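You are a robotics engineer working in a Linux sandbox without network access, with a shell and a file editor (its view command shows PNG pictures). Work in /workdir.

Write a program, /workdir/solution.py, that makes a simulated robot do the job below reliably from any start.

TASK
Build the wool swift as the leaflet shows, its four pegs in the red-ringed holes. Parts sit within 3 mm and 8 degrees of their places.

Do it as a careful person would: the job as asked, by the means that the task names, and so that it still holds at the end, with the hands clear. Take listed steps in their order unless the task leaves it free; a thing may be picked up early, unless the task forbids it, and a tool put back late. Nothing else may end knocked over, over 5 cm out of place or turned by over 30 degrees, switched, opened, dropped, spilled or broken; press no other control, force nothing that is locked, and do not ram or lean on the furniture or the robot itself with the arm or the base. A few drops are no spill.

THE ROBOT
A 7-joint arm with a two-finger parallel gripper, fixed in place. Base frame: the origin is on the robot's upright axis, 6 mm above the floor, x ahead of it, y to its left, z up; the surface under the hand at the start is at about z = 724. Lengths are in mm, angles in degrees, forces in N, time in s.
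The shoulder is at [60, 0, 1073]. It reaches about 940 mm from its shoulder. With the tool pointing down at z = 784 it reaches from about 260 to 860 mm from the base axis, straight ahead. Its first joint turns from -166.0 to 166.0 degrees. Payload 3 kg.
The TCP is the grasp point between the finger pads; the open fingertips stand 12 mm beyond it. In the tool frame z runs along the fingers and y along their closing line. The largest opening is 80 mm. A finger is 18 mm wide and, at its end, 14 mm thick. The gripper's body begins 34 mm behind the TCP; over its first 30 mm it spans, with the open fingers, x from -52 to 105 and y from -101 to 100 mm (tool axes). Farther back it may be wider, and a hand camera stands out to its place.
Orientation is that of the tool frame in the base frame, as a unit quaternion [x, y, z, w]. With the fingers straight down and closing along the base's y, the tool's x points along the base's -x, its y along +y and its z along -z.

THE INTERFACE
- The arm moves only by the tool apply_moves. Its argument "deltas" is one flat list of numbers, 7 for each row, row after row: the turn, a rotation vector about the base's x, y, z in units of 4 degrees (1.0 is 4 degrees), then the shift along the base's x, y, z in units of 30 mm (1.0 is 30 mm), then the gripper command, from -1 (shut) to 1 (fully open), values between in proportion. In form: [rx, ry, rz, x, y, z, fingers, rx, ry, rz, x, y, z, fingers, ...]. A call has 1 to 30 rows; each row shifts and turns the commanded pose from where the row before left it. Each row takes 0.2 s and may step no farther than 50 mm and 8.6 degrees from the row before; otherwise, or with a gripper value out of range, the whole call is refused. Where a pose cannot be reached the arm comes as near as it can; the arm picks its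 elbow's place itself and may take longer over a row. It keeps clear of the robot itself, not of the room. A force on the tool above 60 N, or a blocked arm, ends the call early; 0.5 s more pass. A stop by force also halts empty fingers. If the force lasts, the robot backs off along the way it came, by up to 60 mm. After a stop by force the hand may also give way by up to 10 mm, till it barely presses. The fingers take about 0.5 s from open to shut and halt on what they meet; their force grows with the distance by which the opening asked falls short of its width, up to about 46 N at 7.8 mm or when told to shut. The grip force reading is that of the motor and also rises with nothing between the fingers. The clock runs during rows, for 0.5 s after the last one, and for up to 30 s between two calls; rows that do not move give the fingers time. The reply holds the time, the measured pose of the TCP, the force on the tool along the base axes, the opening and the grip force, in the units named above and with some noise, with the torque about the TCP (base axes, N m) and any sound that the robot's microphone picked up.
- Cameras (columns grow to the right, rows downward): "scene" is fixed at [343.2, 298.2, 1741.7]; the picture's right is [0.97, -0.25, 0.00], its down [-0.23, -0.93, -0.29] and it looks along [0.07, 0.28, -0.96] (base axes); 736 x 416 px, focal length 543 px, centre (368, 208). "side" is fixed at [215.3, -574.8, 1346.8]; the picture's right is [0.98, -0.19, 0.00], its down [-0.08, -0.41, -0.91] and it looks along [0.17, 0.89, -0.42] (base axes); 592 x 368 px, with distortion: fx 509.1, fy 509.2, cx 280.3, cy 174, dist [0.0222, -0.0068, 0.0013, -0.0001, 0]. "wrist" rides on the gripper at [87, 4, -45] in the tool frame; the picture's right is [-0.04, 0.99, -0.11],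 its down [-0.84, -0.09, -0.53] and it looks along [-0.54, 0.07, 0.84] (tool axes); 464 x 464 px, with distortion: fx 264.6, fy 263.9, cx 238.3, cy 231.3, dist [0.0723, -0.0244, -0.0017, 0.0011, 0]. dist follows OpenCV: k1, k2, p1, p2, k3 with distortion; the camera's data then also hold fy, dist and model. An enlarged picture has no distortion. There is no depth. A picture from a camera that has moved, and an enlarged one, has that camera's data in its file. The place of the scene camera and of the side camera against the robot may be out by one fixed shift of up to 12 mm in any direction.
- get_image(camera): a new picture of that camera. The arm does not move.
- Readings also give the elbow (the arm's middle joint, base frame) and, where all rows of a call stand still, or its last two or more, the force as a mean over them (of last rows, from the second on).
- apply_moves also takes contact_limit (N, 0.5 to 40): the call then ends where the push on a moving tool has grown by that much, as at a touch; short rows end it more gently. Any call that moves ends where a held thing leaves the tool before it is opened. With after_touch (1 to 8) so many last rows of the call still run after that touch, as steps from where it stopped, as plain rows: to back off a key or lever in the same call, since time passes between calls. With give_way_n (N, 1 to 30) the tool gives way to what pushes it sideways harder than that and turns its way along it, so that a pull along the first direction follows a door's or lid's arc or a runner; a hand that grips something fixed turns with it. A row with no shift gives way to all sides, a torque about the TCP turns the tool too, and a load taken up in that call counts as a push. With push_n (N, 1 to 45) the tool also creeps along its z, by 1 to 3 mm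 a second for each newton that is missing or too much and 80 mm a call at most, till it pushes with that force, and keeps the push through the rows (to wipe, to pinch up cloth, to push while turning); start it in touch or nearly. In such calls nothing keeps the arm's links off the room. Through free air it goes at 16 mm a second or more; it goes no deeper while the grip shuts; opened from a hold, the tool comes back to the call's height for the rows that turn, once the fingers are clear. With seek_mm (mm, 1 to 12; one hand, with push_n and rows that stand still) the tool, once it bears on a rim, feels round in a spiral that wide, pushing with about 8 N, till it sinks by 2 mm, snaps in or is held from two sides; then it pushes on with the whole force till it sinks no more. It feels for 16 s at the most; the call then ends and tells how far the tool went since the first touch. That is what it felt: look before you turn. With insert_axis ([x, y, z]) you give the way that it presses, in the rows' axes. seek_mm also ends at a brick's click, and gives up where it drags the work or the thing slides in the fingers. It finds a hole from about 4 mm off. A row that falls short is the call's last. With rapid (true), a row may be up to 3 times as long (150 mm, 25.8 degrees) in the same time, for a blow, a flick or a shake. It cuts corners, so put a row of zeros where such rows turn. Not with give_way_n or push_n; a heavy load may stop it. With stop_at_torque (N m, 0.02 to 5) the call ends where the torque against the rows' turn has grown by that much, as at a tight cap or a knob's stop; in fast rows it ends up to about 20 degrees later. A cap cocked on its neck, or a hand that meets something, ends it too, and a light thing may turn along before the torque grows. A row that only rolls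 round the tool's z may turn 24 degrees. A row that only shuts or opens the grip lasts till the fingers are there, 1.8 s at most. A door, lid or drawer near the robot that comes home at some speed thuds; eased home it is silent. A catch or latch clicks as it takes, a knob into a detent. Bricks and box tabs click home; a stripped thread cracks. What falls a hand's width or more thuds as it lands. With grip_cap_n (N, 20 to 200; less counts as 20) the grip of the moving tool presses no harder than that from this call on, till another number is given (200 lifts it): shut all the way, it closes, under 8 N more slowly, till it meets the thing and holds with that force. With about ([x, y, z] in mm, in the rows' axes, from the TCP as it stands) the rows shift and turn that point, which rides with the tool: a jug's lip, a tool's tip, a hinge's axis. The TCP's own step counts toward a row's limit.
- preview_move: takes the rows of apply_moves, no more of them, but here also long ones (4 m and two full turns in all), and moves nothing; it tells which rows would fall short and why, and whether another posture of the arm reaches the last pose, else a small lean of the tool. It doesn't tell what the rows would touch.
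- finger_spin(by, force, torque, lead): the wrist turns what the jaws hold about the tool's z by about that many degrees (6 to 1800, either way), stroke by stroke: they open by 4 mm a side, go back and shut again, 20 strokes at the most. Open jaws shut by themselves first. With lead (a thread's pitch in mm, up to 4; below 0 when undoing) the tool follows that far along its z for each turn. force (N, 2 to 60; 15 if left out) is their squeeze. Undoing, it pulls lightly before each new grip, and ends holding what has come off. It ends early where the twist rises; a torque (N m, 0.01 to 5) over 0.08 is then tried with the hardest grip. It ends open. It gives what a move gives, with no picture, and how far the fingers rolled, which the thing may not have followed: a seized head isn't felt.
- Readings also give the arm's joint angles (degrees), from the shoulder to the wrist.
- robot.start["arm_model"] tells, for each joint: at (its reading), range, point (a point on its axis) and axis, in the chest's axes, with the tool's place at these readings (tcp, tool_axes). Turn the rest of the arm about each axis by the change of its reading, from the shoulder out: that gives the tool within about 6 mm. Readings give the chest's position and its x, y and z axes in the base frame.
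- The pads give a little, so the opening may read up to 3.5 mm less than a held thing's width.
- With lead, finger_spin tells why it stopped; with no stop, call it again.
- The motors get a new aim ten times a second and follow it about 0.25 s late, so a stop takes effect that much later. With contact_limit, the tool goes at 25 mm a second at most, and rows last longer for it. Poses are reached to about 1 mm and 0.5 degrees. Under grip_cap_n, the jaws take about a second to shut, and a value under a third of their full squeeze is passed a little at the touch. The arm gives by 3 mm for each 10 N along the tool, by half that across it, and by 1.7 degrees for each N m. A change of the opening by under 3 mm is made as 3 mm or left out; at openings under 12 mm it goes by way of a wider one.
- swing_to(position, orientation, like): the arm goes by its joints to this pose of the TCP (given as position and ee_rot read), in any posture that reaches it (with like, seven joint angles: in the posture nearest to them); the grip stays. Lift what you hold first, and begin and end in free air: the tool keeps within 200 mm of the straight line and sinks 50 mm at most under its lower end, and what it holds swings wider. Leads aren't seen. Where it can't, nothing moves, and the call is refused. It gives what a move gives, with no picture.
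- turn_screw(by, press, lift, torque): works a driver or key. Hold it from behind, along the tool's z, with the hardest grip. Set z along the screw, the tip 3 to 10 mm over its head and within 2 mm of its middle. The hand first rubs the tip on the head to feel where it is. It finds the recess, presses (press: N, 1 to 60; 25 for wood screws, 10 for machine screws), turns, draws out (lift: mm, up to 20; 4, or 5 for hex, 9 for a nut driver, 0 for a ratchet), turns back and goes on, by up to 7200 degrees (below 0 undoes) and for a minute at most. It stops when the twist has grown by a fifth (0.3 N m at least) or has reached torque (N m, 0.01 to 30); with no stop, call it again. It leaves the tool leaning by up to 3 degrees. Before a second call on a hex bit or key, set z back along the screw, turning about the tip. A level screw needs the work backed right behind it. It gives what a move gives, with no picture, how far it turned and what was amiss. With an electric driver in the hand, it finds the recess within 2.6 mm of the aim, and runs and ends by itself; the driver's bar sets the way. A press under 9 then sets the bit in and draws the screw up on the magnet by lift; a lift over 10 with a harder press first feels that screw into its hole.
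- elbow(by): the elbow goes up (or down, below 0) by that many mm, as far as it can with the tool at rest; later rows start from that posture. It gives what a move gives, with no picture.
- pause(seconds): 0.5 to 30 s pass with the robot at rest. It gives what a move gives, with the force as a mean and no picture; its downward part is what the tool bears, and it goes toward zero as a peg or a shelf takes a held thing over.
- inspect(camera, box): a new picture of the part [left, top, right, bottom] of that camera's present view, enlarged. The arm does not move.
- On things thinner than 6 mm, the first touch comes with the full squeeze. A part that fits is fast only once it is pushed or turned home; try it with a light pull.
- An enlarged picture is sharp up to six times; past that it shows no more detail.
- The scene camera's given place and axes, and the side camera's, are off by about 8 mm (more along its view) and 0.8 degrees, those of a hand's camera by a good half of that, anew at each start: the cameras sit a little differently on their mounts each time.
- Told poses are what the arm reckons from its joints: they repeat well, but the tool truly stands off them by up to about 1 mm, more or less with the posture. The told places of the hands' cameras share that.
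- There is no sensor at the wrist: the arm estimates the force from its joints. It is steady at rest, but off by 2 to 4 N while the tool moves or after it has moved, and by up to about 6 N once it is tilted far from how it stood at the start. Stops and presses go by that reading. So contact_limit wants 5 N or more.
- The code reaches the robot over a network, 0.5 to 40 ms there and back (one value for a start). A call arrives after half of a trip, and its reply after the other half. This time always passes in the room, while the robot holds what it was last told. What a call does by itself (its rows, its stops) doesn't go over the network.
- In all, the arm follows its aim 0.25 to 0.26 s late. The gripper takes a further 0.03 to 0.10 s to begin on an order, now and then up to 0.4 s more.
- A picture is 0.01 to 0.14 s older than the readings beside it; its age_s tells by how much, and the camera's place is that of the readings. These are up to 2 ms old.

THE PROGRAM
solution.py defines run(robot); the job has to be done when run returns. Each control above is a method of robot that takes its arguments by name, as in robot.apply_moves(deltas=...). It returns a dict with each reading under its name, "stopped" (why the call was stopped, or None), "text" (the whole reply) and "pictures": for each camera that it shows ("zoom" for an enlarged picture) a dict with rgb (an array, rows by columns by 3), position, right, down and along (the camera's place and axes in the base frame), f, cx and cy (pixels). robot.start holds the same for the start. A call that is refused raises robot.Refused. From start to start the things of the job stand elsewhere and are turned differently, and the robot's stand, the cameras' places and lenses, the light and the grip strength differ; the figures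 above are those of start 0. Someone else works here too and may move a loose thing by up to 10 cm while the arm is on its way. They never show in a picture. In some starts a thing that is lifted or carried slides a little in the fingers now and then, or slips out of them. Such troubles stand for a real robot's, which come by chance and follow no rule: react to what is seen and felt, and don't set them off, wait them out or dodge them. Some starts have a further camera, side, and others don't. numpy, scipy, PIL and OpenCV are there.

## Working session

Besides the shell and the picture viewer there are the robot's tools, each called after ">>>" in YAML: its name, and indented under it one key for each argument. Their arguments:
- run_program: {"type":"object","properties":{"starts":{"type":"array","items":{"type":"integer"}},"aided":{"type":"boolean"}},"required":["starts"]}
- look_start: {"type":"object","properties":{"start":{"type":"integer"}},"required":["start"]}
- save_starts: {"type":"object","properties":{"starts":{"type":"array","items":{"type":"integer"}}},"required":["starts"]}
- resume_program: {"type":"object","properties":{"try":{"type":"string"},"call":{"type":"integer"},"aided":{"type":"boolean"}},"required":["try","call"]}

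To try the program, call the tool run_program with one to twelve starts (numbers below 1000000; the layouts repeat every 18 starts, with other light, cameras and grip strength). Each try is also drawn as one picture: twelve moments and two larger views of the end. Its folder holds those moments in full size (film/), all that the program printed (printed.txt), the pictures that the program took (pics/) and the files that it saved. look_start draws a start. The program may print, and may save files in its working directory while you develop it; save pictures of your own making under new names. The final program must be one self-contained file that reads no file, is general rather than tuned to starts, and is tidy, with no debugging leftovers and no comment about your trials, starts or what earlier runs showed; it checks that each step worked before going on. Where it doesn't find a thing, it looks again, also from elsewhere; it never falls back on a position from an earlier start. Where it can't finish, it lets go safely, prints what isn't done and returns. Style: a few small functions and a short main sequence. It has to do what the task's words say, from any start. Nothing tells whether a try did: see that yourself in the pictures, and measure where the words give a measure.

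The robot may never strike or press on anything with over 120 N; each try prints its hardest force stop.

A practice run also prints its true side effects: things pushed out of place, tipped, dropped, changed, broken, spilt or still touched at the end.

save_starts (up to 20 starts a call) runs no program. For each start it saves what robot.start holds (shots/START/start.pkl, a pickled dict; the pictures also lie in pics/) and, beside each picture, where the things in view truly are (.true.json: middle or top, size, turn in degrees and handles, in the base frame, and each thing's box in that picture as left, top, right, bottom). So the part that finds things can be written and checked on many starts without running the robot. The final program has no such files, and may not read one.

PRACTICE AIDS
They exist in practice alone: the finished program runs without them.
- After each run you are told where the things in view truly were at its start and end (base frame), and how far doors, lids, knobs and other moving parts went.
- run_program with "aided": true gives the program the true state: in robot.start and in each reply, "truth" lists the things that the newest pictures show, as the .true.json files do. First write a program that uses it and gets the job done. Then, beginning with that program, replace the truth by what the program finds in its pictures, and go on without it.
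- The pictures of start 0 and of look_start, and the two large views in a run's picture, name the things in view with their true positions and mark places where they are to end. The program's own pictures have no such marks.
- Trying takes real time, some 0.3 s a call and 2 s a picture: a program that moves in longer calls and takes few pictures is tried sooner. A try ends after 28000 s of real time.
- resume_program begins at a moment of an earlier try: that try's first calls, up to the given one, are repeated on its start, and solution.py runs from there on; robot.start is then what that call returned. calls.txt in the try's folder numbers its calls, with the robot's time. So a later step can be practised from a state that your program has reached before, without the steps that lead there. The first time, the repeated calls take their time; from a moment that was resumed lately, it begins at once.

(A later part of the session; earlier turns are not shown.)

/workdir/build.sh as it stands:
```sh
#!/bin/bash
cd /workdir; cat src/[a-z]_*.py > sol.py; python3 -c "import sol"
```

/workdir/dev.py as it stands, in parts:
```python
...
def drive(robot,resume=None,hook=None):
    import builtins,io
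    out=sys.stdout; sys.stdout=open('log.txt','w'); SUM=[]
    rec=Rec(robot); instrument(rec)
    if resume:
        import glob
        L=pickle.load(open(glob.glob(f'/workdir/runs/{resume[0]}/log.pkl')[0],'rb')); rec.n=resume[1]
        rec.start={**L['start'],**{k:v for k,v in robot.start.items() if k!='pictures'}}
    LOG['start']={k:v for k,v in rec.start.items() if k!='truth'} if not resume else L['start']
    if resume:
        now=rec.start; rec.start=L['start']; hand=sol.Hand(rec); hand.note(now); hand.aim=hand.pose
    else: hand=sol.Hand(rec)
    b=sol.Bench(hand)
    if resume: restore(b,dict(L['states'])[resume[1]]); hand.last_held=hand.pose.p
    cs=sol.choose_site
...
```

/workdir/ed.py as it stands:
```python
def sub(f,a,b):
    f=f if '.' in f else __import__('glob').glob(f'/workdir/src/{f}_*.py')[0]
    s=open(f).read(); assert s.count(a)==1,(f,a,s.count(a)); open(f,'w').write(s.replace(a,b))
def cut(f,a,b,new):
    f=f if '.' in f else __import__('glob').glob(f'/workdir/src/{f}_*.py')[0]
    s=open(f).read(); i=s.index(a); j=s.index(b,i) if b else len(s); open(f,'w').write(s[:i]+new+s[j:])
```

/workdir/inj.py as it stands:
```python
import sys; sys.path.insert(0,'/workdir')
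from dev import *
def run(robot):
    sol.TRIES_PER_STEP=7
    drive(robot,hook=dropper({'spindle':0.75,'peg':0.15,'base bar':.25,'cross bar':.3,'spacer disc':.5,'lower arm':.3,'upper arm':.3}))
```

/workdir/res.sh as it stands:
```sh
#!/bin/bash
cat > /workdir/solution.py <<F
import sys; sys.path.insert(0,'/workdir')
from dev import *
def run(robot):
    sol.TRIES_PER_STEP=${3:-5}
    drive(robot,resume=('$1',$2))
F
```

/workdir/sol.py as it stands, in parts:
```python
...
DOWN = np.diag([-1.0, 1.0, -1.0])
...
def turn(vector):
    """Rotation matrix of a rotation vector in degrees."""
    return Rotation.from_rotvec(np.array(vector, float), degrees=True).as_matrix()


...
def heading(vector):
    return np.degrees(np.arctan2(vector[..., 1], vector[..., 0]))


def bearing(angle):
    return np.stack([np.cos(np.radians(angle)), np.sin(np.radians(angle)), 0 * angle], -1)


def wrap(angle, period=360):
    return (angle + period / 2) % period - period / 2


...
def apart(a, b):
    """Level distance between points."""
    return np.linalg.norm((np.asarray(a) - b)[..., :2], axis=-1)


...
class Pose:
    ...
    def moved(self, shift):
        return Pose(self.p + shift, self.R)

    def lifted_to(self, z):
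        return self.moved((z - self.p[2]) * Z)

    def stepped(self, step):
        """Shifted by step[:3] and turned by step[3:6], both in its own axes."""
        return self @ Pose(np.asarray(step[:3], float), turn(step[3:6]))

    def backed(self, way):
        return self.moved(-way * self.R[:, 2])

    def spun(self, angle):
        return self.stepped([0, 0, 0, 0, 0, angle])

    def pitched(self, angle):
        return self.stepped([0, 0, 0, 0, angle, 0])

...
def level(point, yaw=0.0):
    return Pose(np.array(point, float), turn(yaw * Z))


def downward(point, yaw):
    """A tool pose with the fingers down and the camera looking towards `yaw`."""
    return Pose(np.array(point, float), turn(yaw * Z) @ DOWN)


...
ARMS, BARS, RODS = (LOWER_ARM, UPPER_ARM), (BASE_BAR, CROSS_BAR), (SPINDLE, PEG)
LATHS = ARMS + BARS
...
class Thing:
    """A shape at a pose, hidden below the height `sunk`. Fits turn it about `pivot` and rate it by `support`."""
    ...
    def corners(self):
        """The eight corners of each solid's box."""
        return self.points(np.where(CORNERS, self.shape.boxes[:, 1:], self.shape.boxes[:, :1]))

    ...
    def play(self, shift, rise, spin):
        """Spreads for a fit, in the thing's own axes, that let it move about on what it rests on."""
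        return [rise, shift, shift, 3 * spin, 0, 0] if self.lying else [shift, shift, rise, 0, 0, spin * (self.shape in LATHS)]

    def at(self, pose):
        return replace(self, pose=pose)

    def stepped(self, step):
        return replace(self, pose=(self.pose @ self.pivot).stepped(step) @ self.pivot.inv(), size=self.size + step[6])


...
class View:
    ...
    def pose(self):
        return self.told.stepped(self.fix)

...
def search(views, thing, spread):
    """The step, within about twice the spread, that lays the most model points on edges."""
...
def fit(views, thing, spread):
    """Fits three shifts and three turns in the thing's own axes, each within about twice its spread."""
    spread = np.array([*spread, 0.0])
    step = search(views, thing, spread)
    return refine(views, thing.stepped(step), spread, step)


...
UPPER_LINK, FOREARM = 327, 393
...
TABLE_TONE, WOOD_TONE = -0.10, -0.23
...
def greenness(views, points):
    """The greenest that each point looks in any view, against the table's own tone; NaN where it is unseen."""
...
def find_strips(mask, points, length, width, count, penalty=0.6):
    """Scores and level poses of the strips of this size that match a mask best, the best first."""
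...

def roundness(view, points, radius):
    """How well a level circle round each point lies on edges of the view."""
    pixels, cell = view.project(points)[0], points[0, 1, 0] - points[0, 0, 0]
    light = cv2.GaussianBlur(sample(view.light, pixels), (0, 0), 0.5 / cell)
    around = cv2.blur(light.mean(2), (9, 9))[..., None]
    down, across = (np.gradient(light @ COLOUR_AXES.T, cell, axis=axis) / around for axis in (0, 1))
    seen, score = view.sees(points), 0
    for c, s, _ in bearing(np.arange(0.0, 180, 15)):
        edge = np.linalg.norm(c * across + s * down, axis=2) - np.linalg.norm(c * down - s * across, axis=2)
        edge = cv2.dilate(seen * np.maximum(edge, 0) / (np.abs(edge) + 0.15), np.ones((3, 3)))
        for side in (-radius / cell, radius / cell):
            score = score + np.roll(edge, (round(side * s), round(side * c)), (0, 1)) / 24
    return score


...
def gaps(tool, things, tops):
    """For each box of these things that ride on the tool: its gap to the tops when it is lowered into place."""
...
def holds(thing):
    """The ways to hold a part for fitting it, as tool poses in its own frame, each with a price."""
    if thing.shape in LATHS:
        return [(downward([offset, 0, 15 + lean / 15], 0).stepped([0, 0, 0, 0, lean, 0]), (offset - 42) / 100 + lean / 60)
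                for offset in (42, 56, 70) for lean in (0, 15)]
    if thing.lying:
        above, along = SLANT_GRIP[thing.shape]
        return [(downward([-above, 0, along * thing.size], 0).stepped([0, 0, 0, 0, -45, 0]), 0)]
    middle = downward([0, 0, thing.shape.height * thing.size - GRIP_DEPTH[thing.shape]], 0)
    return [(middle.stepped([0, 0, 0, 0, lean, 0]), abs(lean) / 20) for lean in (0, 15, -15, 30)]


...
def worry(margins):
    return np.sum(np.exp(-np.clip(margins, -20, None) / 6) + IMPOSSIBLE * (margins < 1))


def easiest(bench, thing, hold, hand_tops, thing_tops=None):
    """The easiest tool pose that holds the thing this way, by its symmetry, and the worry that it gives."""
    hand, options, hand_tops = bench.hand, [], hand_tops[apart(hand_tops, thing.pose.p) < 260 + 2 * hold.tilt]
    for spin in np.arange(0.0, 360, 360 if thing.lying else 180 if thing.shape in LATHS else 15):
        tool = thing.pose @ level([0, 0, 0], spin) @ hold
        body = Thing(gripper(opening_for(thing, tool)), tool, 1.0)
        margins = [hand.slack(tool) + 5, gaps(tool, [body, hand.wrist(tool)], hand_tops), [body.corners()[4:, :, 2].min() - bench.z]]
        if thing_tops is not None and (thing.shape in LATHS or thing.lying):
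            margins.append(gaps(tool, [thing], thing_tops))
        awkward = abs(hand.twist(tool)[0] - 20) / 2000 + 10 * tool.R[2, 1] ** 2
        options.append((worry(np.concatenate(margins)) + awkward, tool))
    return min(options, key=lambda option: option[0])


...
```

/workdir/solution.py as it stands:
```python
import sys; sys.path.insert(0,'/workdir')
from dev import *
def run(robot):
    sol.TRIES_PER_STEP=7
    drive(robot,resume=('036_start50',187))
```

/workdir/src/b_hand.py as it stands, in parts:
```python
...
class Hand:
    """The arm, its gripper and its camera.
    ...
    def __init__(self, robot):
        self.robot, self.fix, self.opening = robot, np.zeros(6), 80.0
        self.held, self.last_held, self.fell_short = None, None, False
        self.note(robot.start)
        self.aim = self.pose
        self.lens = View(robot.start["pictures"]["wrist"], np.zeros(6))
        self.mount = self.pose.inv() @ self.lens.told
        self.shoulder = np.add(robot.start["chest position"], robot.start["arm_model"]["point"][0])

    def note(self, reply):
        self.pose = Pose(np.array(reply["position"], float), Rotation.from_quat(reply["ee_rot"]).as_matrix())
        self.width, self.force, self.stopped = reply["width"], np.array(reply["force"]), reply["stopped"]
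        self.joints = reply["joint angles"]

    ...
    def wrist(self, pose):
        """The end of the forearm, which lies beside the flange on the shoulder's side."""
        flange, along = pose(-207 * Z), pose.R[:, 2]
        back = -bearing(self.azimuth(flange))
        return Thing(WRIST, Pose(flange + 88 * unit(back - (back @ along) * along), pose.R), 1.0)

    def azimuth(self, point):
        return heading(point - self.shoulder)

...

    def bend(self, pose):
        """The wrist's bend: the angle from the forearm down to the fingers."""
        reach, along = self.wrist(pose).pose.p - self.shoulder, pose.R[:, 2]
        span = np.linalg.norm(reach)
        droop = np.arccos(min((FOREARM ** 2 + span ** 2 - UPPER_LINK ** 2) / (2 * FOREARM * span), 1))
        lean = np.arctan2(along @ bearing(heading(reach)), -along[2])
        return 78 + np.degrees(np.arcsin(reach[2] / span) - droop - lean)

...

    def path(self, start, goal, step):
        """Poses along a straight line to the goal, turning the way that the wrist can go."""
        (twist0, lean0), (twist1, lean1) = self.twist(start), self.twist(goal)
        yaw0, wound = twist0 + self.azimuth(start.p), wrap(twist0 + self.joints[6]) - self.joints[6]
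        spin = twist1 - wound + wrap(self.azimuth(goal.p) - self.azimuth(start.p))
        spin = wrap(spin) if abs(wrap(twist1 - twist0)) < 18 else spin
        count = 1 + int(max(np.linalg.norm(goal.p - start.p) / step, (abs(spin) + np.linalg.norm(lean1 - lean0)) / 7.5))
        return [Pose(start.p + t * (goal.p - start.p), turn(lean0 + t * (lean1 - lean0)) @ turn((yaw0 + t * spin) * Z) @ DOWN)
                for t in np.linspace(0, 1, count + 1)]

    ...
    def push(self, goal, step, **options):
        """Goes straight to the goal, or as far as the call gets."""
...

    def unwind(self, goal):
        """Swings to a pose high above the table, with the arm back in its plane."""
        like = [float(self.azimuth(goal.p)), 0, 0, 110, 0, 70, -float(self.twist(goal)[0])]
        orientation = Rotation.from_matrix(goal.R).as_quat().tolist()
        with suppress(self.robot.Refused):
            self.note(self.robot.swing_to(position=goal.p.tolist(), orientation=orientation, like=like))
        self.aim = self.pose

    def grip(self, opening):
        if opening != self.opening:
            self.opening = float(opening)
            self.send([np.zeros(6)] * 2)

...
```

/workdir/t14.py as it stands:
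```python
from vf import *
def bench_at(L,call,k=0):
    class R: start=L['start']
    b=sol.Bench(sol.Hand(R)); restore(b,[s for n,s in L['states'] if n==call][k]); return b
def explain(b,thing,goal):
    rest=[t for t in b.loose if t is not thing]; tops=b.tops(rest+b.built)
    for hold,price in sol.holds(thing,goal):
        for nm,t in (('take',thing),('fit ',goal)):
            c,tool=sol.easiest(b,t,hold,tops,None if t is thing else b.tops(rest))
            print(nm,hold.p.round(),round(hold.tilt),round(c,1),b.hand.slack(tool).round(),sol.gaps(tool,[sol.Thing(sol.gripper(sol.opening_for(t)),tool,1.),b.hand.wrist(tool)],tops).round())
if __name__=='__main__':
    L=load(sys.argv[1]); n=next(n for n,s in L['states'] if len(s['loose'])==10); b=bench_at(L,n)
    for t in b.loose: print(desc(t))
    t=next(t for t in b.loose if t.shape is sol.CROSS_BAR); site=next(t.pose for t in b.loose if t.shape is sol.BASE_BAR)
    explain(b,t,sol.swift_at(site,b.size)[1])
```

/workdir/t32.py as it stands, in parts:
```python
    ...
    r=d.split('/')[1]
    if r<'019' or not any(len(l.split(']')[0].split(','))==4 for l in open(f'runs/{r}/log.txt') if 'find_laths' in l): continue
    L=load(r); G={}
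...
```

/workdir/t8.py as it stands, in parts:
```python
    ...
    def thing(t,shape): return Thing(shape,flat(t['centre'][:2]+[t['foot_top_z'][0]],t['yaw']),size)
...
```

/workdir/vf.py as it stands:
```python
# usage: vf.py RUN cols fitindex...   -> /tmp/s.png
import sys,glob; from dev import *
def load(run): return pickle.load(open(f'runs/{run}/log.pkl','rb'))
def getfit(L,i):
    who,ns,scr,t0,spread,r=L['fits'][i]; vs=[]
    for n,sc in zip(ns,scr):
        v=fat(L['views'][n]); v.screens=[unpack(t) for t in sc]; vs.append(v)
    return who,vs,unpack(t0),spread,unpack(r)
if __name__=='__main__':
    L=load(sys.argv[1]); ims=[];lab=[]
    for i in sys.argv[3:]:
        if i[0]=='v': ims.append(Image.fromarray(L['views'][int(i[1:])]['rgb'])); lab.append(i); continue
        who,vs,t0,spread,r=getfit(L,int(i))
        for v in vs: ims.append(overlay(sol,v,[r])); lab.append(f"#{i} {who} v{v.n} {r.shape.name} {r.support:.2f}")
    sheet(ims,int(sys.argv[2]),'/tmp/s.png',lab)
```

View /workdir/runs/043_start50/film.png

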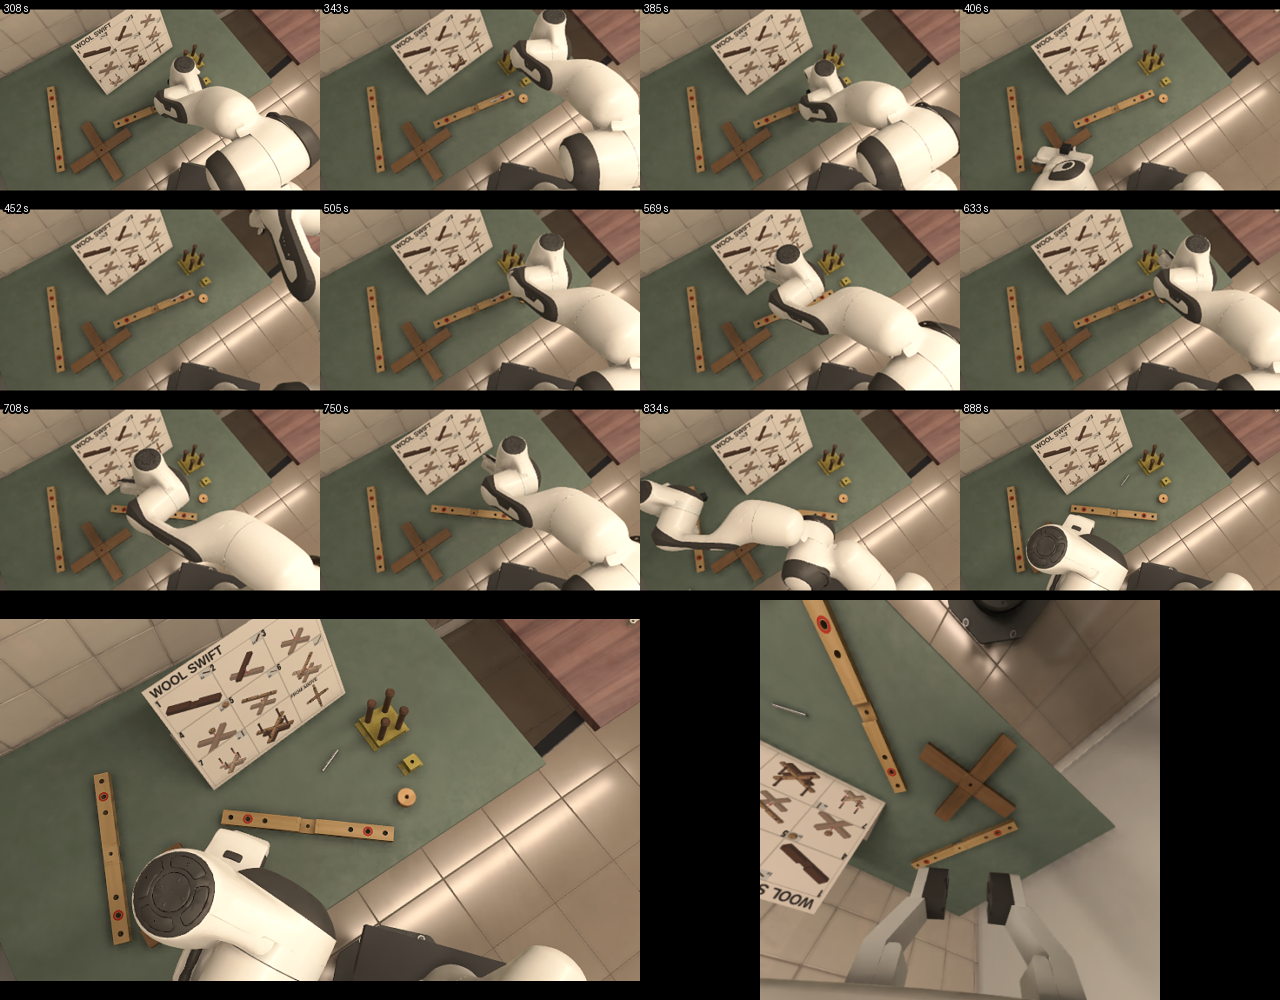

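```bash
cd /workdir && python3 - <<'E'
from ed import *
cut('b','    def bend(self','    def path(self','''    def wrist_angles(self, pose):
        """The wrist's bend, from the forearm down to the fingers, and its roll, with the arm in its plane."""
        reach, along = self.wrist(pose).pose.p - self.shoulder, pose.R[:, 2]
        far, ahead = np.linalg.norm(reach), bearing(heading(reach))
        droop = np.arccos(min((FOREARM ** 2 + far ** 2 - UPPER_LINK ** 2) / (2 * FOREARM * far), 1))
        slope = np.arcsin(reach[2] / far) - droop - np.radians(12)
        forearm, twist = (np.cos(slope) * ahead + np.sin(slope) * Z) @ pose.R, self.twist(pose)[0]
        bend = 90 + np.degrees(slope - np.arctan2(along @ ahead, -along[2]))
        return bend, twist + wrap(heading(forearm) - twist, 180)

    def slack(self, pose):
        """How far a pose lies inside what the arm reaches with ease: outwards, inwards and in the wrist's roll."""
        wrist, (bend, roll) = self.wrist(pose).pose.p, self.wrist_angles(pose)
        return np.array([706 - np.linalg.norm(wrist - self.shoulder),
                         min(apart(wrist, self.shoulder) - 162, 2 * (bend + 20)),
                         95 - abs(roll - 45) / 2 - max(pose.tilt - 25, 0) / 2])

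''')
E
./build.sh; cat > t37.py <<'E'
from t14 import *
import re,glob
def fk(st,j):
    m=st['arm_model']; T=sol.level([0,0,0])
    for a,p,ax,q in zip(m['at'],m['point'],m['axis'],j):
        R=sol.turn(np.array(ax)*(q-a)); p=np.array(p); T=T@sol.Pose(p-R@p,R)
    return (T@sol.Pose(np.array(m['tcp']),np.array(m['tool_axes']).T)).moved(st['chest position'])
rows=[]
for d in sorted(glob.glob('runs/03[6-9]*')+glob.glob('runs/04*')):
    L=pickle.load(open(d+'/log.pkl','rb'))
    class R: start=L['start']
    h=sol.Hand(R); last=None
    for l in open(d+'/log.txt'):
        m=re.search(r' j=(\[[^]]*\])',l)
        if not m: continue
        j=eval(m[1]); P=fk(L['start'],j)
        if P.tilt>20 and (last is None or np.abs(np.subtract(j,last)).max()>25):
            last=j; print(d[5:],j,'tilt %.0f twist %.0f bend %.0f roll %.0f'%(P.tilt,h.twist(P)[0],*h.wrist_angles(P)),h.slack(P).round(),'SHORT' if 'out of reach' in l else '')
        elif P.tilt<3: rows.append(h.wrist_angles(P)[1]-h.twist(P)[0])
print(np.percentile(rows,[0,1,50,99,100]))
E
python3 t37.py
```

```text
036_start40 [110, 51, -60, 144, -39, 5, -51] tilt 45 twist 117 bend -8 roll 182 [337.  23.  16.] 
036_start40 [40, 44, 19, 95, 38, 58, -125] tilt 45 twist 89 bend 52 roll 136 [116. 143.  39.] 
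036_start40 [32, 28, 22, 124, 46, 51, -137] tilt 45 twist 88 bend 40 roll 150 [242. 121.  32.] 
036_start40 [38, 42, 17, 94, 37, 62, -124] tilt 45 twist 91 bend 57 roll 134 [112. 154.  41.] 
036_start40 [31, 24, 20, 123, 44, 56, -136] tilt 45 twist 92 bend 47 roll 147 [236. 135.  34.] 
036_start41 [60, 11, -9, 99, -47, 62, -89] tilt 45 twist 118 bend 52 roll 85 [131. 143.  65.] 
036_start41 [62, 45, -16, 103, -64, 36, -53] tilt 46 twist 118 bend 10 roll 37 [157.  59.  81.] 
036_start41 [72, 42, -67, 140, -51, 4, 105] tilt 44 twist -37 bend -10 roll 34 [328.  20.  80.] 
036_start41 [62, 49, -56, 120, -19, 15, 95] tilt 45 twist -58 bend 6 roll -142 [212.  52.  -9.] 
036_start41 [82, 45, -74, 148, -17, 2, 92] tilt 45 twist -53 bend -7 roll 22 [351.  26.  74.] 
036_start41 [90, 28, -84, 120, -21, 38, 82] tilt 45 twist -61 bend 36 roll -108 [211. 112.   8.] 
036_start43 [99, 39, -58, 146, -68, 14, -30] tilt 46 twist 118 bend -9 roll 180 [371.  22.  17.] 
036_start43 [102, -38, -49, 145, -74, 84, -61] tilt 45 twist 117 bend 43 roll 65 [365. 126.  75.] 
036_start43 [32, 34, -19, 119, 44, 70, 10] tilt 43 twist -52 bend 59 roll -12 [218. 158.  57.] 
036_start43 [37, 44, 17, 90, 29, 72, -132] tilt 45 twist 107 bend 72 roll 141 [ 96. 184.  37.] 
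036_start43 [30, 30, 16, 117, 32, 66, -144] tilt 46 twist 111 bend 64 roll 153 [203. 167.  30.] 
036_start43 [36, 46, 17, 84, 27, 78, -130] tilt 46 twist 109 bend 79 roll 139 [ 77. 199.  38.] 
036_start43 [29, 29, 15, 112, 29, 72, -142] tilt 45 twist 115 bend 71 roll 150 [181. 182.  32.] 
036_start43 [103, 47, -7, 95, -64, 39, -60] tilt 43 twist 119 bend 14 roll 47 [126.  68.  85.] 
036_start43 [114, 27, -47, 127, -66, 19, 118] tilt 45 twist -48 bend -2 roll 37 [272.  35.  81.] 
036_start43 [123, 46, -52, 120, -35, 13, 103] tilt 45 twist -53 bend 1 roll 37 [218.  42.  81.] 
036_start46 [54, 64, -4, 61, 36, 87, 33] tilt 43 twist -55 bend 84 roll -32 [ 21. 209.  47.] 
036_start46 [42, 48, 26, 86, 14, 79, -135] tilt 44 twist 122 bend 82 roll 148 [ 81. 204.  34.] 
036_start47 [57, 44, 9, 101, 27, 70, 31] tilt 45 twist -58 bend 68 roll -24 [134. 177.  51.] 
036_start47 [12, 40, 35, 109, 26, 54, -126] tilt 45 twist 96 bend 53 roll 144 [166. 146.  35.] 
036_start47 [112, 47, -19, 100, -56, 32, -60] tilt 43 twist 118 bend 12 roll 42 [142.  64.  85.] 
036_start47 [14, 37, 26, 92, 36, 56, -106] tilt 45 twist 76 bend 50 roll 118 [105. 140.  49.] 
036_start47 [8, 24, 32, 122, 50, 43, -122] tilt 44 twist 72 bend 28 roll 137 [235.  97.  39.] 
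036_start47 [12, 40, 26, 92, 35, 56, -109] tilt 45 twist 78 bend 50 roll 121 [105. 141.  47.] 
036_start47 [6, 20, 31, 122, 49, 49, -121] tilt 45 twist 75 bend 36 roll 134 [234. 112.  41.] 
036_start48 [89, 38, -50, 138, -66, 18, -35] tilt 45 twist 117 bend -5 roll 187 [326.  29.  14.] 
036_start48 [34, 48, 19, 87, 28, 69, -129] tilt 44 twist 104 bend 69 roll 139 [ 86. 177.  38.] 
036_start48 [26, 31, 19, 116, 33, 63, -141] tilt 45 twist 107 bend 60 roll 152 [199. 160.  32.] 
036_start48 [32, 47, 19, 82, 27, 75, -128] tilt 45 twist 107 bend 76 roll 137 [ 71. 192.  39.] 
036_start48 [25, 29, 18, 113, 32, 68, -140] tilt 45 twist 109 bend 66 roll 149 [186. 172.  33.] 
036_start48 [108, 44, -18, 103, -59, 33, -58] tilt 43 twist 118 bend 11 roll 41 [156.  62.  84.] 
036_start48 [-38, 56, 73, 128, -20, 22, -65] tilt 46 twist 61 bend 16 roll 134 [250.  71.  40.] 
036_start48 [-56, 50, 82, 154, -22, 11, -62] tilt 46 twist 56 bend 4 roll -32 [385.  49.  46.] 
036_start48 [-73, 53, 111, 149, -17, 32, -52] tilt 45 twist 57 bend 32 roll 111 [353. 105.  52.] 
036_start49 [36, 29, 7, 124, 65, 48, 37] tilt 46 twist -102 bend 22 roll -24 [252.  84.  50.] 
036_start49 [21, 29, 22, 120, 49, 48, -132] tilt 45 twist 82 bend 35 roll 146 [224. 109.  35.] 
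036_start51 [115, 45, -5, 99, -67, 40, -56] tilt 43 twist 118 bend 13 roll 43 [143.  66.  85.] 
036_start51 [-10, 56, 67, 112, -14, 26, -65] tilt 45 twist 58 bend 20 roll 122 [176.  81.  47.] 
036_start51 [-25, 48, 74, 139, -13, 12, -65] tilt 44 twist 55 bend 6 roll 140 [303.  52.  38.] 
037_start40 [72, 67, -2, 57, -30, 127, -58] tilt 77 twist 68 bend 129 roll 52 [ 11. 297.  65.] 
039_start40 [66, 40, -3, 103, -26, 52, -44] tilt 25 twist 68 bend 49 roll 40 [142. 137.  92.] 
039_start40 [71, 46, -27, 97, -4, 43, 52] tilt 22 twist -41 bend 43 roll -70 [116. 125.  37.] 
040_start42 [13, 32, 10, 126, 42, 6, -70] tilt 20 twist 30 bend 2 roll 111 [252.  44.  62.] 
040_start42 [63, 41, -33, 120, 8, 16, 62] tilt 20 twist -57 bend 15 roll -110 [210.  70.  17.] 
040_start42 [82, 8, -53, 114, -15, 52, 69] tilt 21 twist -58 bend 51 roll -76 [184. 143.  34.] 
040_start42 [66, 40, -35, 125, 10, 14, 60] tilt 20 twist -56 bend 13 roll -115 [233.  65.  15.] 
040_start42 [32, 15, 0, 127, 7, 58, -169] tilt 21 twist 162 bend 58 roll 170 [242. 156.  33.] 
040_start42 [32, -1, 0, 115, 6, 86, -166] tilt 21 twist 162 bend 86 roll 166 [188. 212.  34.] 
040_start42 [118, 51, -61, 149, -18, 5, -67] tilt 45 twist 115 bend -4 roll 183 [354.  31.  16.] 
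040_start42 [133, 60, -61, 135, 49, 6, 39] tilt 45 twist -50 bend -8 roll 24 [301.  24.  75.] 
040_start42 [136, 45, -71, 142, -13, 5, 88] tilt 45 twist -54 bend -3 roll 28 [318.  34.  76.] 
041_start45 [-4, 25, -19, 129, -30, 34, -56] tilt 24 twist 88 bend 30 roll 42 [258.  99.  94.] 
041_start45 [30, 45, 6, 89, 17, 63, 43] tilt 25 twist -58 bend 62 roll -39 [ 91. 164.  53.] 
041_start45 [29, 28, 5, 76, 17, 91, 51] tilt 24 twist -58 bend 91 roll -49 [ 52. 223.  48.] 
041_start45 [25, 44, 29, 110, -92, 58, -43] tilt 45 twist 118 bend 6 roll 30 [195.  52.  77.] 
041_start45 [-66, 66, 66, 107, -19, 60, -102] tilt 45 twist 104 bend 62 roll 146 [156. 165.  34.] 
041_start45 [-103, 52, 98, 122, -7, 79, -98] tilt 45 twist 111 bend 90 roll 138 [217. 221.  38.] 
042_start50 [37, 27, 17, 127, -64, 61, -28] tilt 45 twist 89 bend 36 roll 22 [266. 112.  73.] 
042_start50 [132, 25, -42, 133, -47, 39, 118] tilt 44 twist -65 bend 27 roll -138 [287.  94.  -6.] SHORT
042_start50 [83, 32, -29, 129, -45, 43, -38] tilt 45 twist 91 bend 32 roll 20 [264. 105.  72.] 
042_start50 [84, -5, -26, 126, -47, 79, -57] tilt 46 twist 92 bend 72 roll 54 [252. 184.  80.] 
043_start50 [75, 28, -20, 129, -49, 49, -36] tilt 46 twist 90 bend 36 roll 22 [267. 113.  73.] 
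043_start50 [132, 26, -42, 132, -46, 39, 118] tilt 44 twist -66 bend 28 roll -138 [281.  95.  -6.] SHORT
043_start50 [139, -7, -44, 126, -52, 73, 105] tilt 44 twist -67 bend 61 roll -107 [254. 161.   9.] 
043_start50 [142, 22, -52, 134, -37, 37, 118] tilt 38 twist -77 bend 30 roll -139 [286. 101.  -4.] SHORT
043_start50 [140, -7, -44, 126, -48, 70, 112] tilt 39 twist -76 bend 59 roll -113 [252. 158.   9.] 
043_start50 [143, 23, -52, 133, -36, 37, 118] tilt 39 twist -78 bend 31 roll -139 [281. 101.  -4.] SHORT
043_start50 [136, -7, -40, 125, -47, 69, 112] tilt 39 twist -78 bend 59 roll -113 [246. 157.   9.] 
043_start50 [143, 23, -52, 133, -36, 37, 118] tilt 39 twist -78 bend 31 roll -139 [281. 101.  -4.] SHORT
043_start50 [87, 34, -32, 129, -40, 42, -40] tilt 45 twist 89 bend 34 roll 20 [262. 108.  73.] 
[-8.01 -1.35 -0.    1.82  5.54]
```

```bash
cd /workdir && python3 - <<'E'
from ed import *
sub('b','''95 - abs(roll - 45) / 2 - max(pose.tilt - 25, 0) / 2])''','''95 - max(abs(roll - 45), abs(self.twist(pose)[0] - 45)) / 2 - max(pose.tilt - 25, 0)])''')
E
./build.sh; ./res.sh 036_start50 187 7
```

```text
(no output)
```

>>> resume_program:
  try: "036_start50"
  call: 187

```text
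start 50: the program ran to its end; ended at 829 s after 286 calls; force stops 0; side effects: none; picture: runs/044_start50/film.png
truly, at the start (base frame, mm): 
truly, at the end (base frame, mm): 
built 2 misfit 0 off [] | 350:arm did not get to [107. 556. 839.] (None) | 357:arm did not get to [107. 556. 838.] (None) | 442:arm did not get to [107. 556. 839.] (None) | 451:arm did not get to [107. 557. 827.] (None) | 458:arm did not get to [107. 557. 839.] (None)
```

```bash
cd /workdir && grep -E '^ +\[(33[6-9]|34[0-9]|35[0-7])\]' runs/044_start50/log.txt | sed -E 's/ e=\[[^]]*\]//; s/F=\[[^]]*\]//; s/ +/ /g' | cut -c1-330; grep -n '== call\|Setback' runs/044_start50/log.txt | head -18; sed -i "s/glob.glob('runs\/03\[6-9\]\*')+glob.glob('runs\/04\*')/glob.glob('runs\/'+sys.argv[1]+'*')/" t37.py; python3 t37.py 044
```

```text
 [336] t=580.3 apply n=2 p=[-118.4, 701.6, 803.0] w=21.0 j=[86, 54, 24, 81, -26, 51, 73] 
 [337] t=583.6 apply n=11 p=[-118.3, 702.3, 1199.9] w=21.0 j=[96, 48, 27, 28, -20, 106, 64] 
 [338] t=590.3 apply n=30 p=[-136.8, 681.5, 1200.2] w=21.0 j=[82, 23, 42, 83, -59, 76, -84] 
 [339] t=591.2 apply n=2 p=[-137.5, 681.0, 1200.4] w=21.0 j=[82, 22, 42, 84, -61, 75, -89] 
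 [340] t=594.1 apply n=12 p=[-137.0, 680.8, 789.4] w=21.0 j=[91, 53, 27, 92, -88, 58, -54] 
 [341] t=596.6 apply {'contact_limit': 10} n=10 p=[-136.9, 681.0, 755.0] w=21.0 j=[92, 57, 26, 90, -90, 57, -52] 
 [342] t=597.8 apply n=2 p=[-136.9, 681.0, 755.0] w=7.0 j=[92, 57, 26, 90, -90, 57, -52] 
 [343] t=599.7 apply {'contact_limit': 20} n=7 p=[-138.0, 680.9, 784.8] w=7.0 j=[92, 53, 27, 92, -89, 58, -53] 
 [344] t=600.6 apply n=2 p=[-137.8, 680.3, 794.3] w=7.0 j=[91, 52, 27, 93, -88, 58, -54] 
 [345] t=607.9 apply n=30 p=[145.0, 500.6, 858.0] w=6.6 j=[9, 99, 86, 142, -137, 121, 118] 
 [346] t=608.6 apply n=1 p=[144.8, 500.7, 857.8] w=6.6 j=[9, 99, 86, 142, -137, 121, 118] 
 [348] t=610.5 apply n=7 p=[101.2, 623.3, 857.8] w=6.6 j=[30, 94, 87, 116, -134, 114, 118] 
 [350] t=611.8 apply n=4 p=[107.9, 568.2, 843.4] w=6.6 j=[22, 99, 86, 128, -138, 118, 119] ['out of reach, approached as far as the arm can: row 3 (row 3: joint 2, 7 at its end (1 is at the shoulder); short by 13.0 mm and 1.0 degrees)']
 [351] t=613.9 apply n=8 p=[107.6, 567.8, 1090.0] w=6.6 j=[25, 80, 110, 122, -112, 126, 112] 
 [353] t=616.7 apply n=11 p=[143.0, 500.1, 855.5] w=6.6 j=[9, 98, 85, 142, -137, 120, 119] 
 [355] t=618.6 apply n=7 p=[97.9, 622.2, 855.4] w=6.6 j=[30, 93, 86, 116, -133, 113, 119] 
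 [357] t=619.9 apply n=4 p=[106.7, 567.9, 841.5] w=6.6 j=[22, 99, 86, 128, -138, 118, 119] ['out of reach, approached as far as the arm can: row 3 (row 3: joint 2, 7 at its end (1 is at the shoulder); short by 12.0 mm and 0.0 degrees)']
1:== call 187: step 2 spindle
75:== call 250: step 2 spindle
123:== call 293: step 2 spindle
187:Setback: the arm did not get to [107. 556. 839.] (None)
188:== call 350: step 2 spindle
196:Setback: the arm did not get to [107. 556. 838.] (None)
204:== call 364: step 2 spindle
317:Setback: the arm did not get to [107. 556. 839.] (None)
318:== call 442: step 2 spindle
328:Setback: the arm did not get to [107. 557. 827.] (None)
329:== call 451: step 2 spindle
337:Setback: the arm did not get to [107. 557. 839.] (None)
044_start50 [82, 23, 42, 83, -59, 76, -84] tilt 43 twist 112 bend 60 roll 88 [ 79. 160.  44.] 
044_start50 [91, 53, 27, 92, -88, 58, -54] tilt 45 twist 118 bend 14 roll 46 [119.  69.  39.] 
044_start50 [9, 99, 86, 142, -137, 121, 118] tilt 45 twist -60 bend 2 roll 23 [331.  44.  23.] 
044_start50 [30, 94, 87, 116, -134, 114, 118] tilt 45 twist -66 bend 17 roll -140 [205.  74. -18.] 
044_start50 [9, 98, 85, 142, -137, 120, 119] tilt 45 twist -60 bend 1 roll 22 [331.  41.  22.] 
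044_start50 [30, 93, 86, 116, -133, 113, 119] tilt 45 twist -66 bend 16 roll -141 [206.  73. -18.] 
044_start50 [66, 74, 65, 94, -116, 84, -59] tilt 44 twist 118 bend 15 roll 47 [122.  71.  39.] 
044_start50 [100, 19, 18, 83, -51, 71, -87] tilt 44 twist 112 bend 60 roll 88 [ 76. 159.  42.] 
044_start50 [106, 49, 8, 92, -75, 48, -56] tilt 45 twist 118 bend 15 roll 47 [118.  70.  39.] 
044_start50 [10, 99, 86, 141, -137, 121, 119] tilt 45 twist -62 bend 3 roll 23 [326.  45.  22.] 
044_start50 [67, 74, 64, 93, -115, 85, -59] tilt 45 twist 117 bend 17 roll 48 [118.  75.  39.] 
[-1.09 -0.81 -0.03  0.87  0.92]
```

```bash
cd /workdir && grep -n '^ *352' runs/044_start50/calls.txt | cut -c1-400; python3 - <<'E'
from ed import *
cut('b','    def unwind(self','    def grip(self','''    def unwind(self, goal):
        """Swings to a pose high above the table, with the arm back in its plane; if refused, goes there first."""
        like = [float(self.azimuth(goal.p)), 0, 0, 110, 0, 70, -float(self.twist(goal)[0])]
        orientation = Rotation.from_matrix(goal.R).as_quat().tolist()
        for _ in range(2):
            with suppress(self.robot.Refused):
                self.note(self.robot.swing_to(position=goal.p.tolist(), orientation=orientation, like=like))
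                self.aim = self.pose
                return
            self.push(goal, 25)

''')
sub('e','''        return [(downward([-above, 0, along * thing.size], 0).stepped([0, 0, 0, 0, -45, 0]), 0)]''',
'''        return [(downward([-above, 0, along * thing.size], 0).pitched(lean), 0) for lean in (-45, -38)]''')
sub('e','''        awkward = abs(hand.twist(tool)[0] - 20) / 2000 + 10 * tool.R[2, 1] ** 2
        options.append((worry(np.concatenate(margins)) + awkward, tool))''','''        options.append((worry(np.concatenate(margins)) + hand.awkwardness(tool), tool))''')
sub('b','''    def path(self''','''    def awkwardness(self, pose):
        """A small price on a nearly straight or far-rolled wrist, and on jaws that are not level."""
        bend, roll = self.wrist_angles(pose)
        return np.exp(1 - bend / 10) + abs(roll - 20) / 2000 + 10 * pose.R[2, 1] ** 2

    def path(self''')
E
./build.sh; ./res.sh 036_start50 187 7
```

```text
352:352 613.9 s inspect
```

>>> resume_program:
  try: "036_start50"
  call: 187

```text
start 50: the program ran to its end; ended at 725 s after 281 calls; force stops 0; side effects: none; picture: runs/045_start50/film.png
truly, at the start (base frame, mm): 
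truly, at the end (base frame, mm): swift base bar middle [116.0, 581.0, 749.0], turned 50.0 degrees; swift cross bar middle [117.0, 581.0, 749.0], turned 140.0 degrees; steel spindle middle [117.0, 582.0, 777.0], turned 147.0 degrees; swift spacer disc middle [117.0, 581.0, 770.0], turned -165.0 degrees; swift arm middle [117.0, 583.0, 789.0], turned -130.0 degrees; swift arm middle [117.0, 582.0, 789.0], turned -40.0 degrees; swift peg middle [225.0, 490.0, 837.0], turned 7.0 degrees; swift peg middle [9.0, 674.0, 837.0], turned -67.0 degrees; swift peg middle [209.0, 690.0, 837.0], turned 53.0 degrees; swift peg middle [25.0, 475.0, 837.0], turned 23.0 degrees
built 10 misfit 1.2 off [2.1, 1.2] |
```

```bash
cd /workdir && cp -r src src_v6 && awk 'length>120{print FILENAME":"FNR": "$0}' src/*.py; grep -n 'level(\[0, 0, 0\]\|stepped(\[' src/*.py; python3 -m pyflakes sol.py 2>&1 | head
```

```text
src/a_vision.py:210:         return [rise, shift, shift, 3 * spin, 0, 0] if self.lying else [shift, shift, rise, 0, 0, spin * (self.shape in LATHS)]
src/b_hand.py:89:         return [Pose(start.p + t * (goal.p - start.p), turn(lean0 + t * (lean1 - lean0)) @ turn((yaw0 + t * spin) * Z) @ DOWN)
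src/d_bench.py:142:             if np.sum(greenness(list(views.values()), level(hand.shoulder).lifted_to(bench.z)(ahead)) > TABLE_TONE) < 25:
src/d_bench.py:197:     tools = [downward(spot, hand.azimuth(spot)).lifted_to(bench.z + 12) for spot in spots[room > min(45, room.max() - 5)]]
src/d_bench.py:254:         options = [Thing(shape, pose.lifted_to(bench.z), bench.size, support=score + 0.05 * (shape in ARMS)) for shape in set(wanted)
src/d_bench.py:255:                    for score, pose in find_strips(wood, chart.points, shape.length * bench.size, shape.width * bench.size + 3, 1)]
src/d_bench.py:289:                 part = fit(views, Thing(shape, level(top - height * Z), bench.size, sunk), [1.5, 1.5, foot / 30, 0, 0, 0])
src/e_plan.py:29:         return [(downward([offset, 0, 15 + lean / 15], 0).stepped([0, 0, 0, 0, lean, 0]), (offset - 42) / 100 + lean / 60)
src/e_plan.py:58:         margins = [hand.slack(tool) + 5, gaps(tool, [body, hand.wrist(tool)], hand_tops), [body.corners()[4:, :, 2].min() - bench.z]]
src/e_plan.py:173:     """Slides of a loose lath, or of all that is built, away from a part: the worry, the lath, its grasp and its new place."""
src/f_work.py:246:     strips = find_strips(greenness(views, points) < WOOD_TONE, points, key.shape.length * key.size, key.shape.width * key.size + 3, 5)
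src/f_work.py:248:                for _, strip in strips if apart(strip.p, key.pose.p) < 130 and abs(wrap(strip.yaw - key.pose.yaw, 180)) < 45]
src/a_vision.py:89:        return self.stepped([0, 0, 0, 0, 0, angle])
src/a_vision.py:92:        return self.stepped([0, 0, 0, 0, angle, 0])
src/a_vision.py:177:    pivot: Pose = level([0, 0, 0])
src/a_vision.py:222:    pose = spot.stepped([0, 0, radius * size, 0, slope - 90, 0]) @ level([0, 0, -shape.height * size / 2], 180)
src/c_find.py:49:    local = np.abs(level([0, 0, 0], yaw).inv()(grid([0, 0], cell * int(length / 2 / cell + 10), cell, 0)))
src/d_bench.py:109:            self.travel(self.stand(pose.stepped([*-np.array(place), 0, 0, 0])))
src/d_bench.py:278:            kinds = [kind.stepped([0, 0, rise, 0, pitch, 0, 0]) for kind in kinds for rise, pitch in PROPPED]
src/e_plan.py:29:        return [(downward([offset, 0, 15 + lean / 15], 0).stepped([0, 0, 0, 0, lean, 0]), (offset - 42) / 100 + lean / 60)
src/e_plan.py:35:    return [(middle.stepped([0, 0, 0, 0, lean, 0]), abs(lean) / 20) for lean in (0, 15, -15, 30)]
src/e_plan.py:56:        tool = thing.pose @ level([0, 0, 0], spin) @ hold
src/e_plan.py:167:    stages = [carried(stack, key, key.pose.moved(t * shift) @ level([0, 0, 0], t * spin)) for t in (1, 0.6, 0.3)]
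src/e_plan.py:181:                place = key.pose.moved(far * bearing(way)) @ level([0, 0, 0], spin)
src/f_work.py:177:        bench.travel(bench.stand(tool.stepped([-20, side, 0, 0, 0, 0])))
src/f_work.py:238:    check_part(bench, from_both_sides(bench, hand.pose.stepped([0, 0, -40, 0, 0, 0]), goal.middle), index)
src/f_work.py:262:    guesses = [Thing(FOOT, middle @ level([0, 0, 0], spin), bench.size) for spin in range(0, 90, 6)]
python3.13: No module named pyflakes
```

```bash
cd /workdir && python3 - <<'E'
from ed import *
sub('a','''        return [rise, shift, shift, 3 * spin, 0, 0] if self.lying else [shift, shift, rise, 0, 0, spin * (self.shape in LATHS)]''',
'''        if self.lying:
            return [rise, shift, shift, 3 * spin, 0, 0]
        return [shift, shift, rise, 0, 0, spin * (self.shape in LATHS)]''')
sub('b','''        return [Pose(start.p + t * (goal.p - start.p), turn(lean0 + t * (lean1 - lean0)) @ turn((yaw0 + t * spin) * Z) @ DOWN)
''','''        return [Pose(start.p + t * (goal.p - start.p),
                     turn(lean0 + t * (lean1 - lean0)) @ turn((yaw0 + t * spin) * Z) @ DOWN)
''')
sub('d','''            if np.sum(greenness(list(views.values()), level(hand.shoulder).lifted_to(bench.z)(ahead)) > TABLE_TONE) < 25:''',
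'''            green = greenness(list(views.values()), level(hand.shoulder).lifted_to(bench.z)(ahead))
            if np.sum(green > TABLE_TONE) < 25:''')
sub('d','''    tools = [downward(spot, hand.azimuth(spot)).lifted_to(bench.z + 12) for spot in spots[room > min(45, room.max() - 5)]]''',
'''    spots = spots[room > min(45, room.max() - 5)]
    tools = [downward(spot, hand.azimuth(spot)).lifted_to(bench.z + 12) for spot in spots]''')
sub('d','''        options = [Thing(shape, pose.lifted_to(bench.z), bench.size, support=score + 0.05 * (shape in ARMS)) for shape in set(wanted)
                   for score, pose in find_strips(wood, chart.points, shape.length * bench.size, shape.width * bench.size + 3, 1)]''',
'''        options = [Thing(shape, pose.lifted_to(bench.z), bench.size, support=score + 0.05 * (shape in ARMS))
                   for shape in set(wanted) for score, pose in lath_strips(wood, chart.points, shape, bench.size, 1)]''')
sub('c','def roundness','''def lath_strips(mask, points, shape, size, count):
    return find_strips(mask, points, shape.length * size, shape.width * size + 3, count)


def roundness''')
sub('d','''                part = fit(views, Thing(shape, level(top - height * Z), bench.size, sunk), [1.5, 1.5, foot / 30, 0, 0, 0])''',
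'''                guess = Thing(shape, level(top - height * Z), bench.size, sunk)
                part = fit(views, guess, guess.play(1.5, foot / 30, 0))''')
sub('e','''downward([offset, 0, 15 + lean / 15], 0).stepped([0, 0, 0, 0, lean, 0])''','''downward([offset, 0, 15 + lean / 15], 0).pitched(lean)''')
sub('e','middle.stepped([0, 0, 0, 0, lean, 0])','middle.pitched(lean)')
sub('e','thing.pose @ level([0, 0, 0], spin) @ hold','thing.pose.spun(spin) @ hold')
sub('e','key.pose.moved(t * shift) @ level([0, 0, 0], t * spin)','key.pose.moved(t * shift).spun(t * spin)')
sub('e','key.pose.moved(far * bearing(way)) @ level([0, 0, 0], spin)','key.pose.moved(far * bearing(way)).spun(spin)')
sub('e','''        margins = [hand.slack(tool) + 5, gaps(tool, [body, hand.wrist(tool)], hand_tops), [body.corners()[4:, :, 2].min() - bench.z]]''',
'''        above_table = body.corners()[4:, :, 2].min() - bench.z
        margins = [hand.slack(tool) + 5, gaps(tool, [body, hand.wrist(tool)], hand_tops), [above_table]]''')
sub('e','''"""Slides of a loose lath, or of all that is built, away from a part: the worry, the lath, its grasp and its new place."""''',
'''"""Ways to slide a loose lath, or all that is built, away from a part: worry, lath, grasp and new place."""''')
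sub('f','''    strips = find_strips(greenness(views, points) < WOOD_TONE, points, key.shape.length * key.size, key.shape.width * key.size + 3, 5)
    guesses = [key.at(level(strip.p, key.pose.yaw + wrap(strip.yaw - key.pose.yaw, 180)).lifted_to(key.pose.p[2]))
               for _, strip in strips if apart(strip.p, key.pose.p) < 130 and abs(wrap(strip.yaw - key.pose.yaw, 180)) < 45]''',
'''    strips = lath_strips(greenness(views, points) < WOOD_TONE, points, key.shape, key.size, 5)
    moves = [(strip.p - key.pose.p, wrap(strip.yaw - key.pose.yaw, 180)) for _, strip in strips]
    guesses = [key.at(key.pose.moved(shift * [1, 1, 0]).spun(spin))
               for shift, spin in moves if apart(shift, 0) < 130 and abs(spin) < 45]''')
sub('f','hand.pose.stepped([0, 0, -40, 0, 0, 0])','hand.pose.backed(40)')
sub('f','middle @ level([0, 0, 0], spin)','middle.spun(spin)')
E
./build.sh; awk 'length>120{print FILENAME":"FNR": "$0}' src/*.py; python3 - <<'E'
import ast,re
s=open('/workdir/sol.py').read(); t=ast.parse(s)
names=[n.name for n in ast.walk(t) if isinstance(n,(ast.FunctionDef,ast.ClassDef))]+[x.id for n in t.body if isinstance(n,ast.Assign) for tt in n.targets for x in ast.walk(tt) if isinstance(x,ast.Name)]+[a.asname or a.name for n in t.body if isinstance(n,(ast.Import,ast.ImportFrom)) for a in n.names]
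print([n for n in names if len(re.findall(r'\b'+n+r'\b',s))<2]); print(len(s.splitlines()))
E
sed -i 's/TRIES_PER_STEP=7/TRIES_PER_STEP=9/' inj.py; cp inj.py solution.py
```

```text
['__call__', '__matmul__']
1633
```

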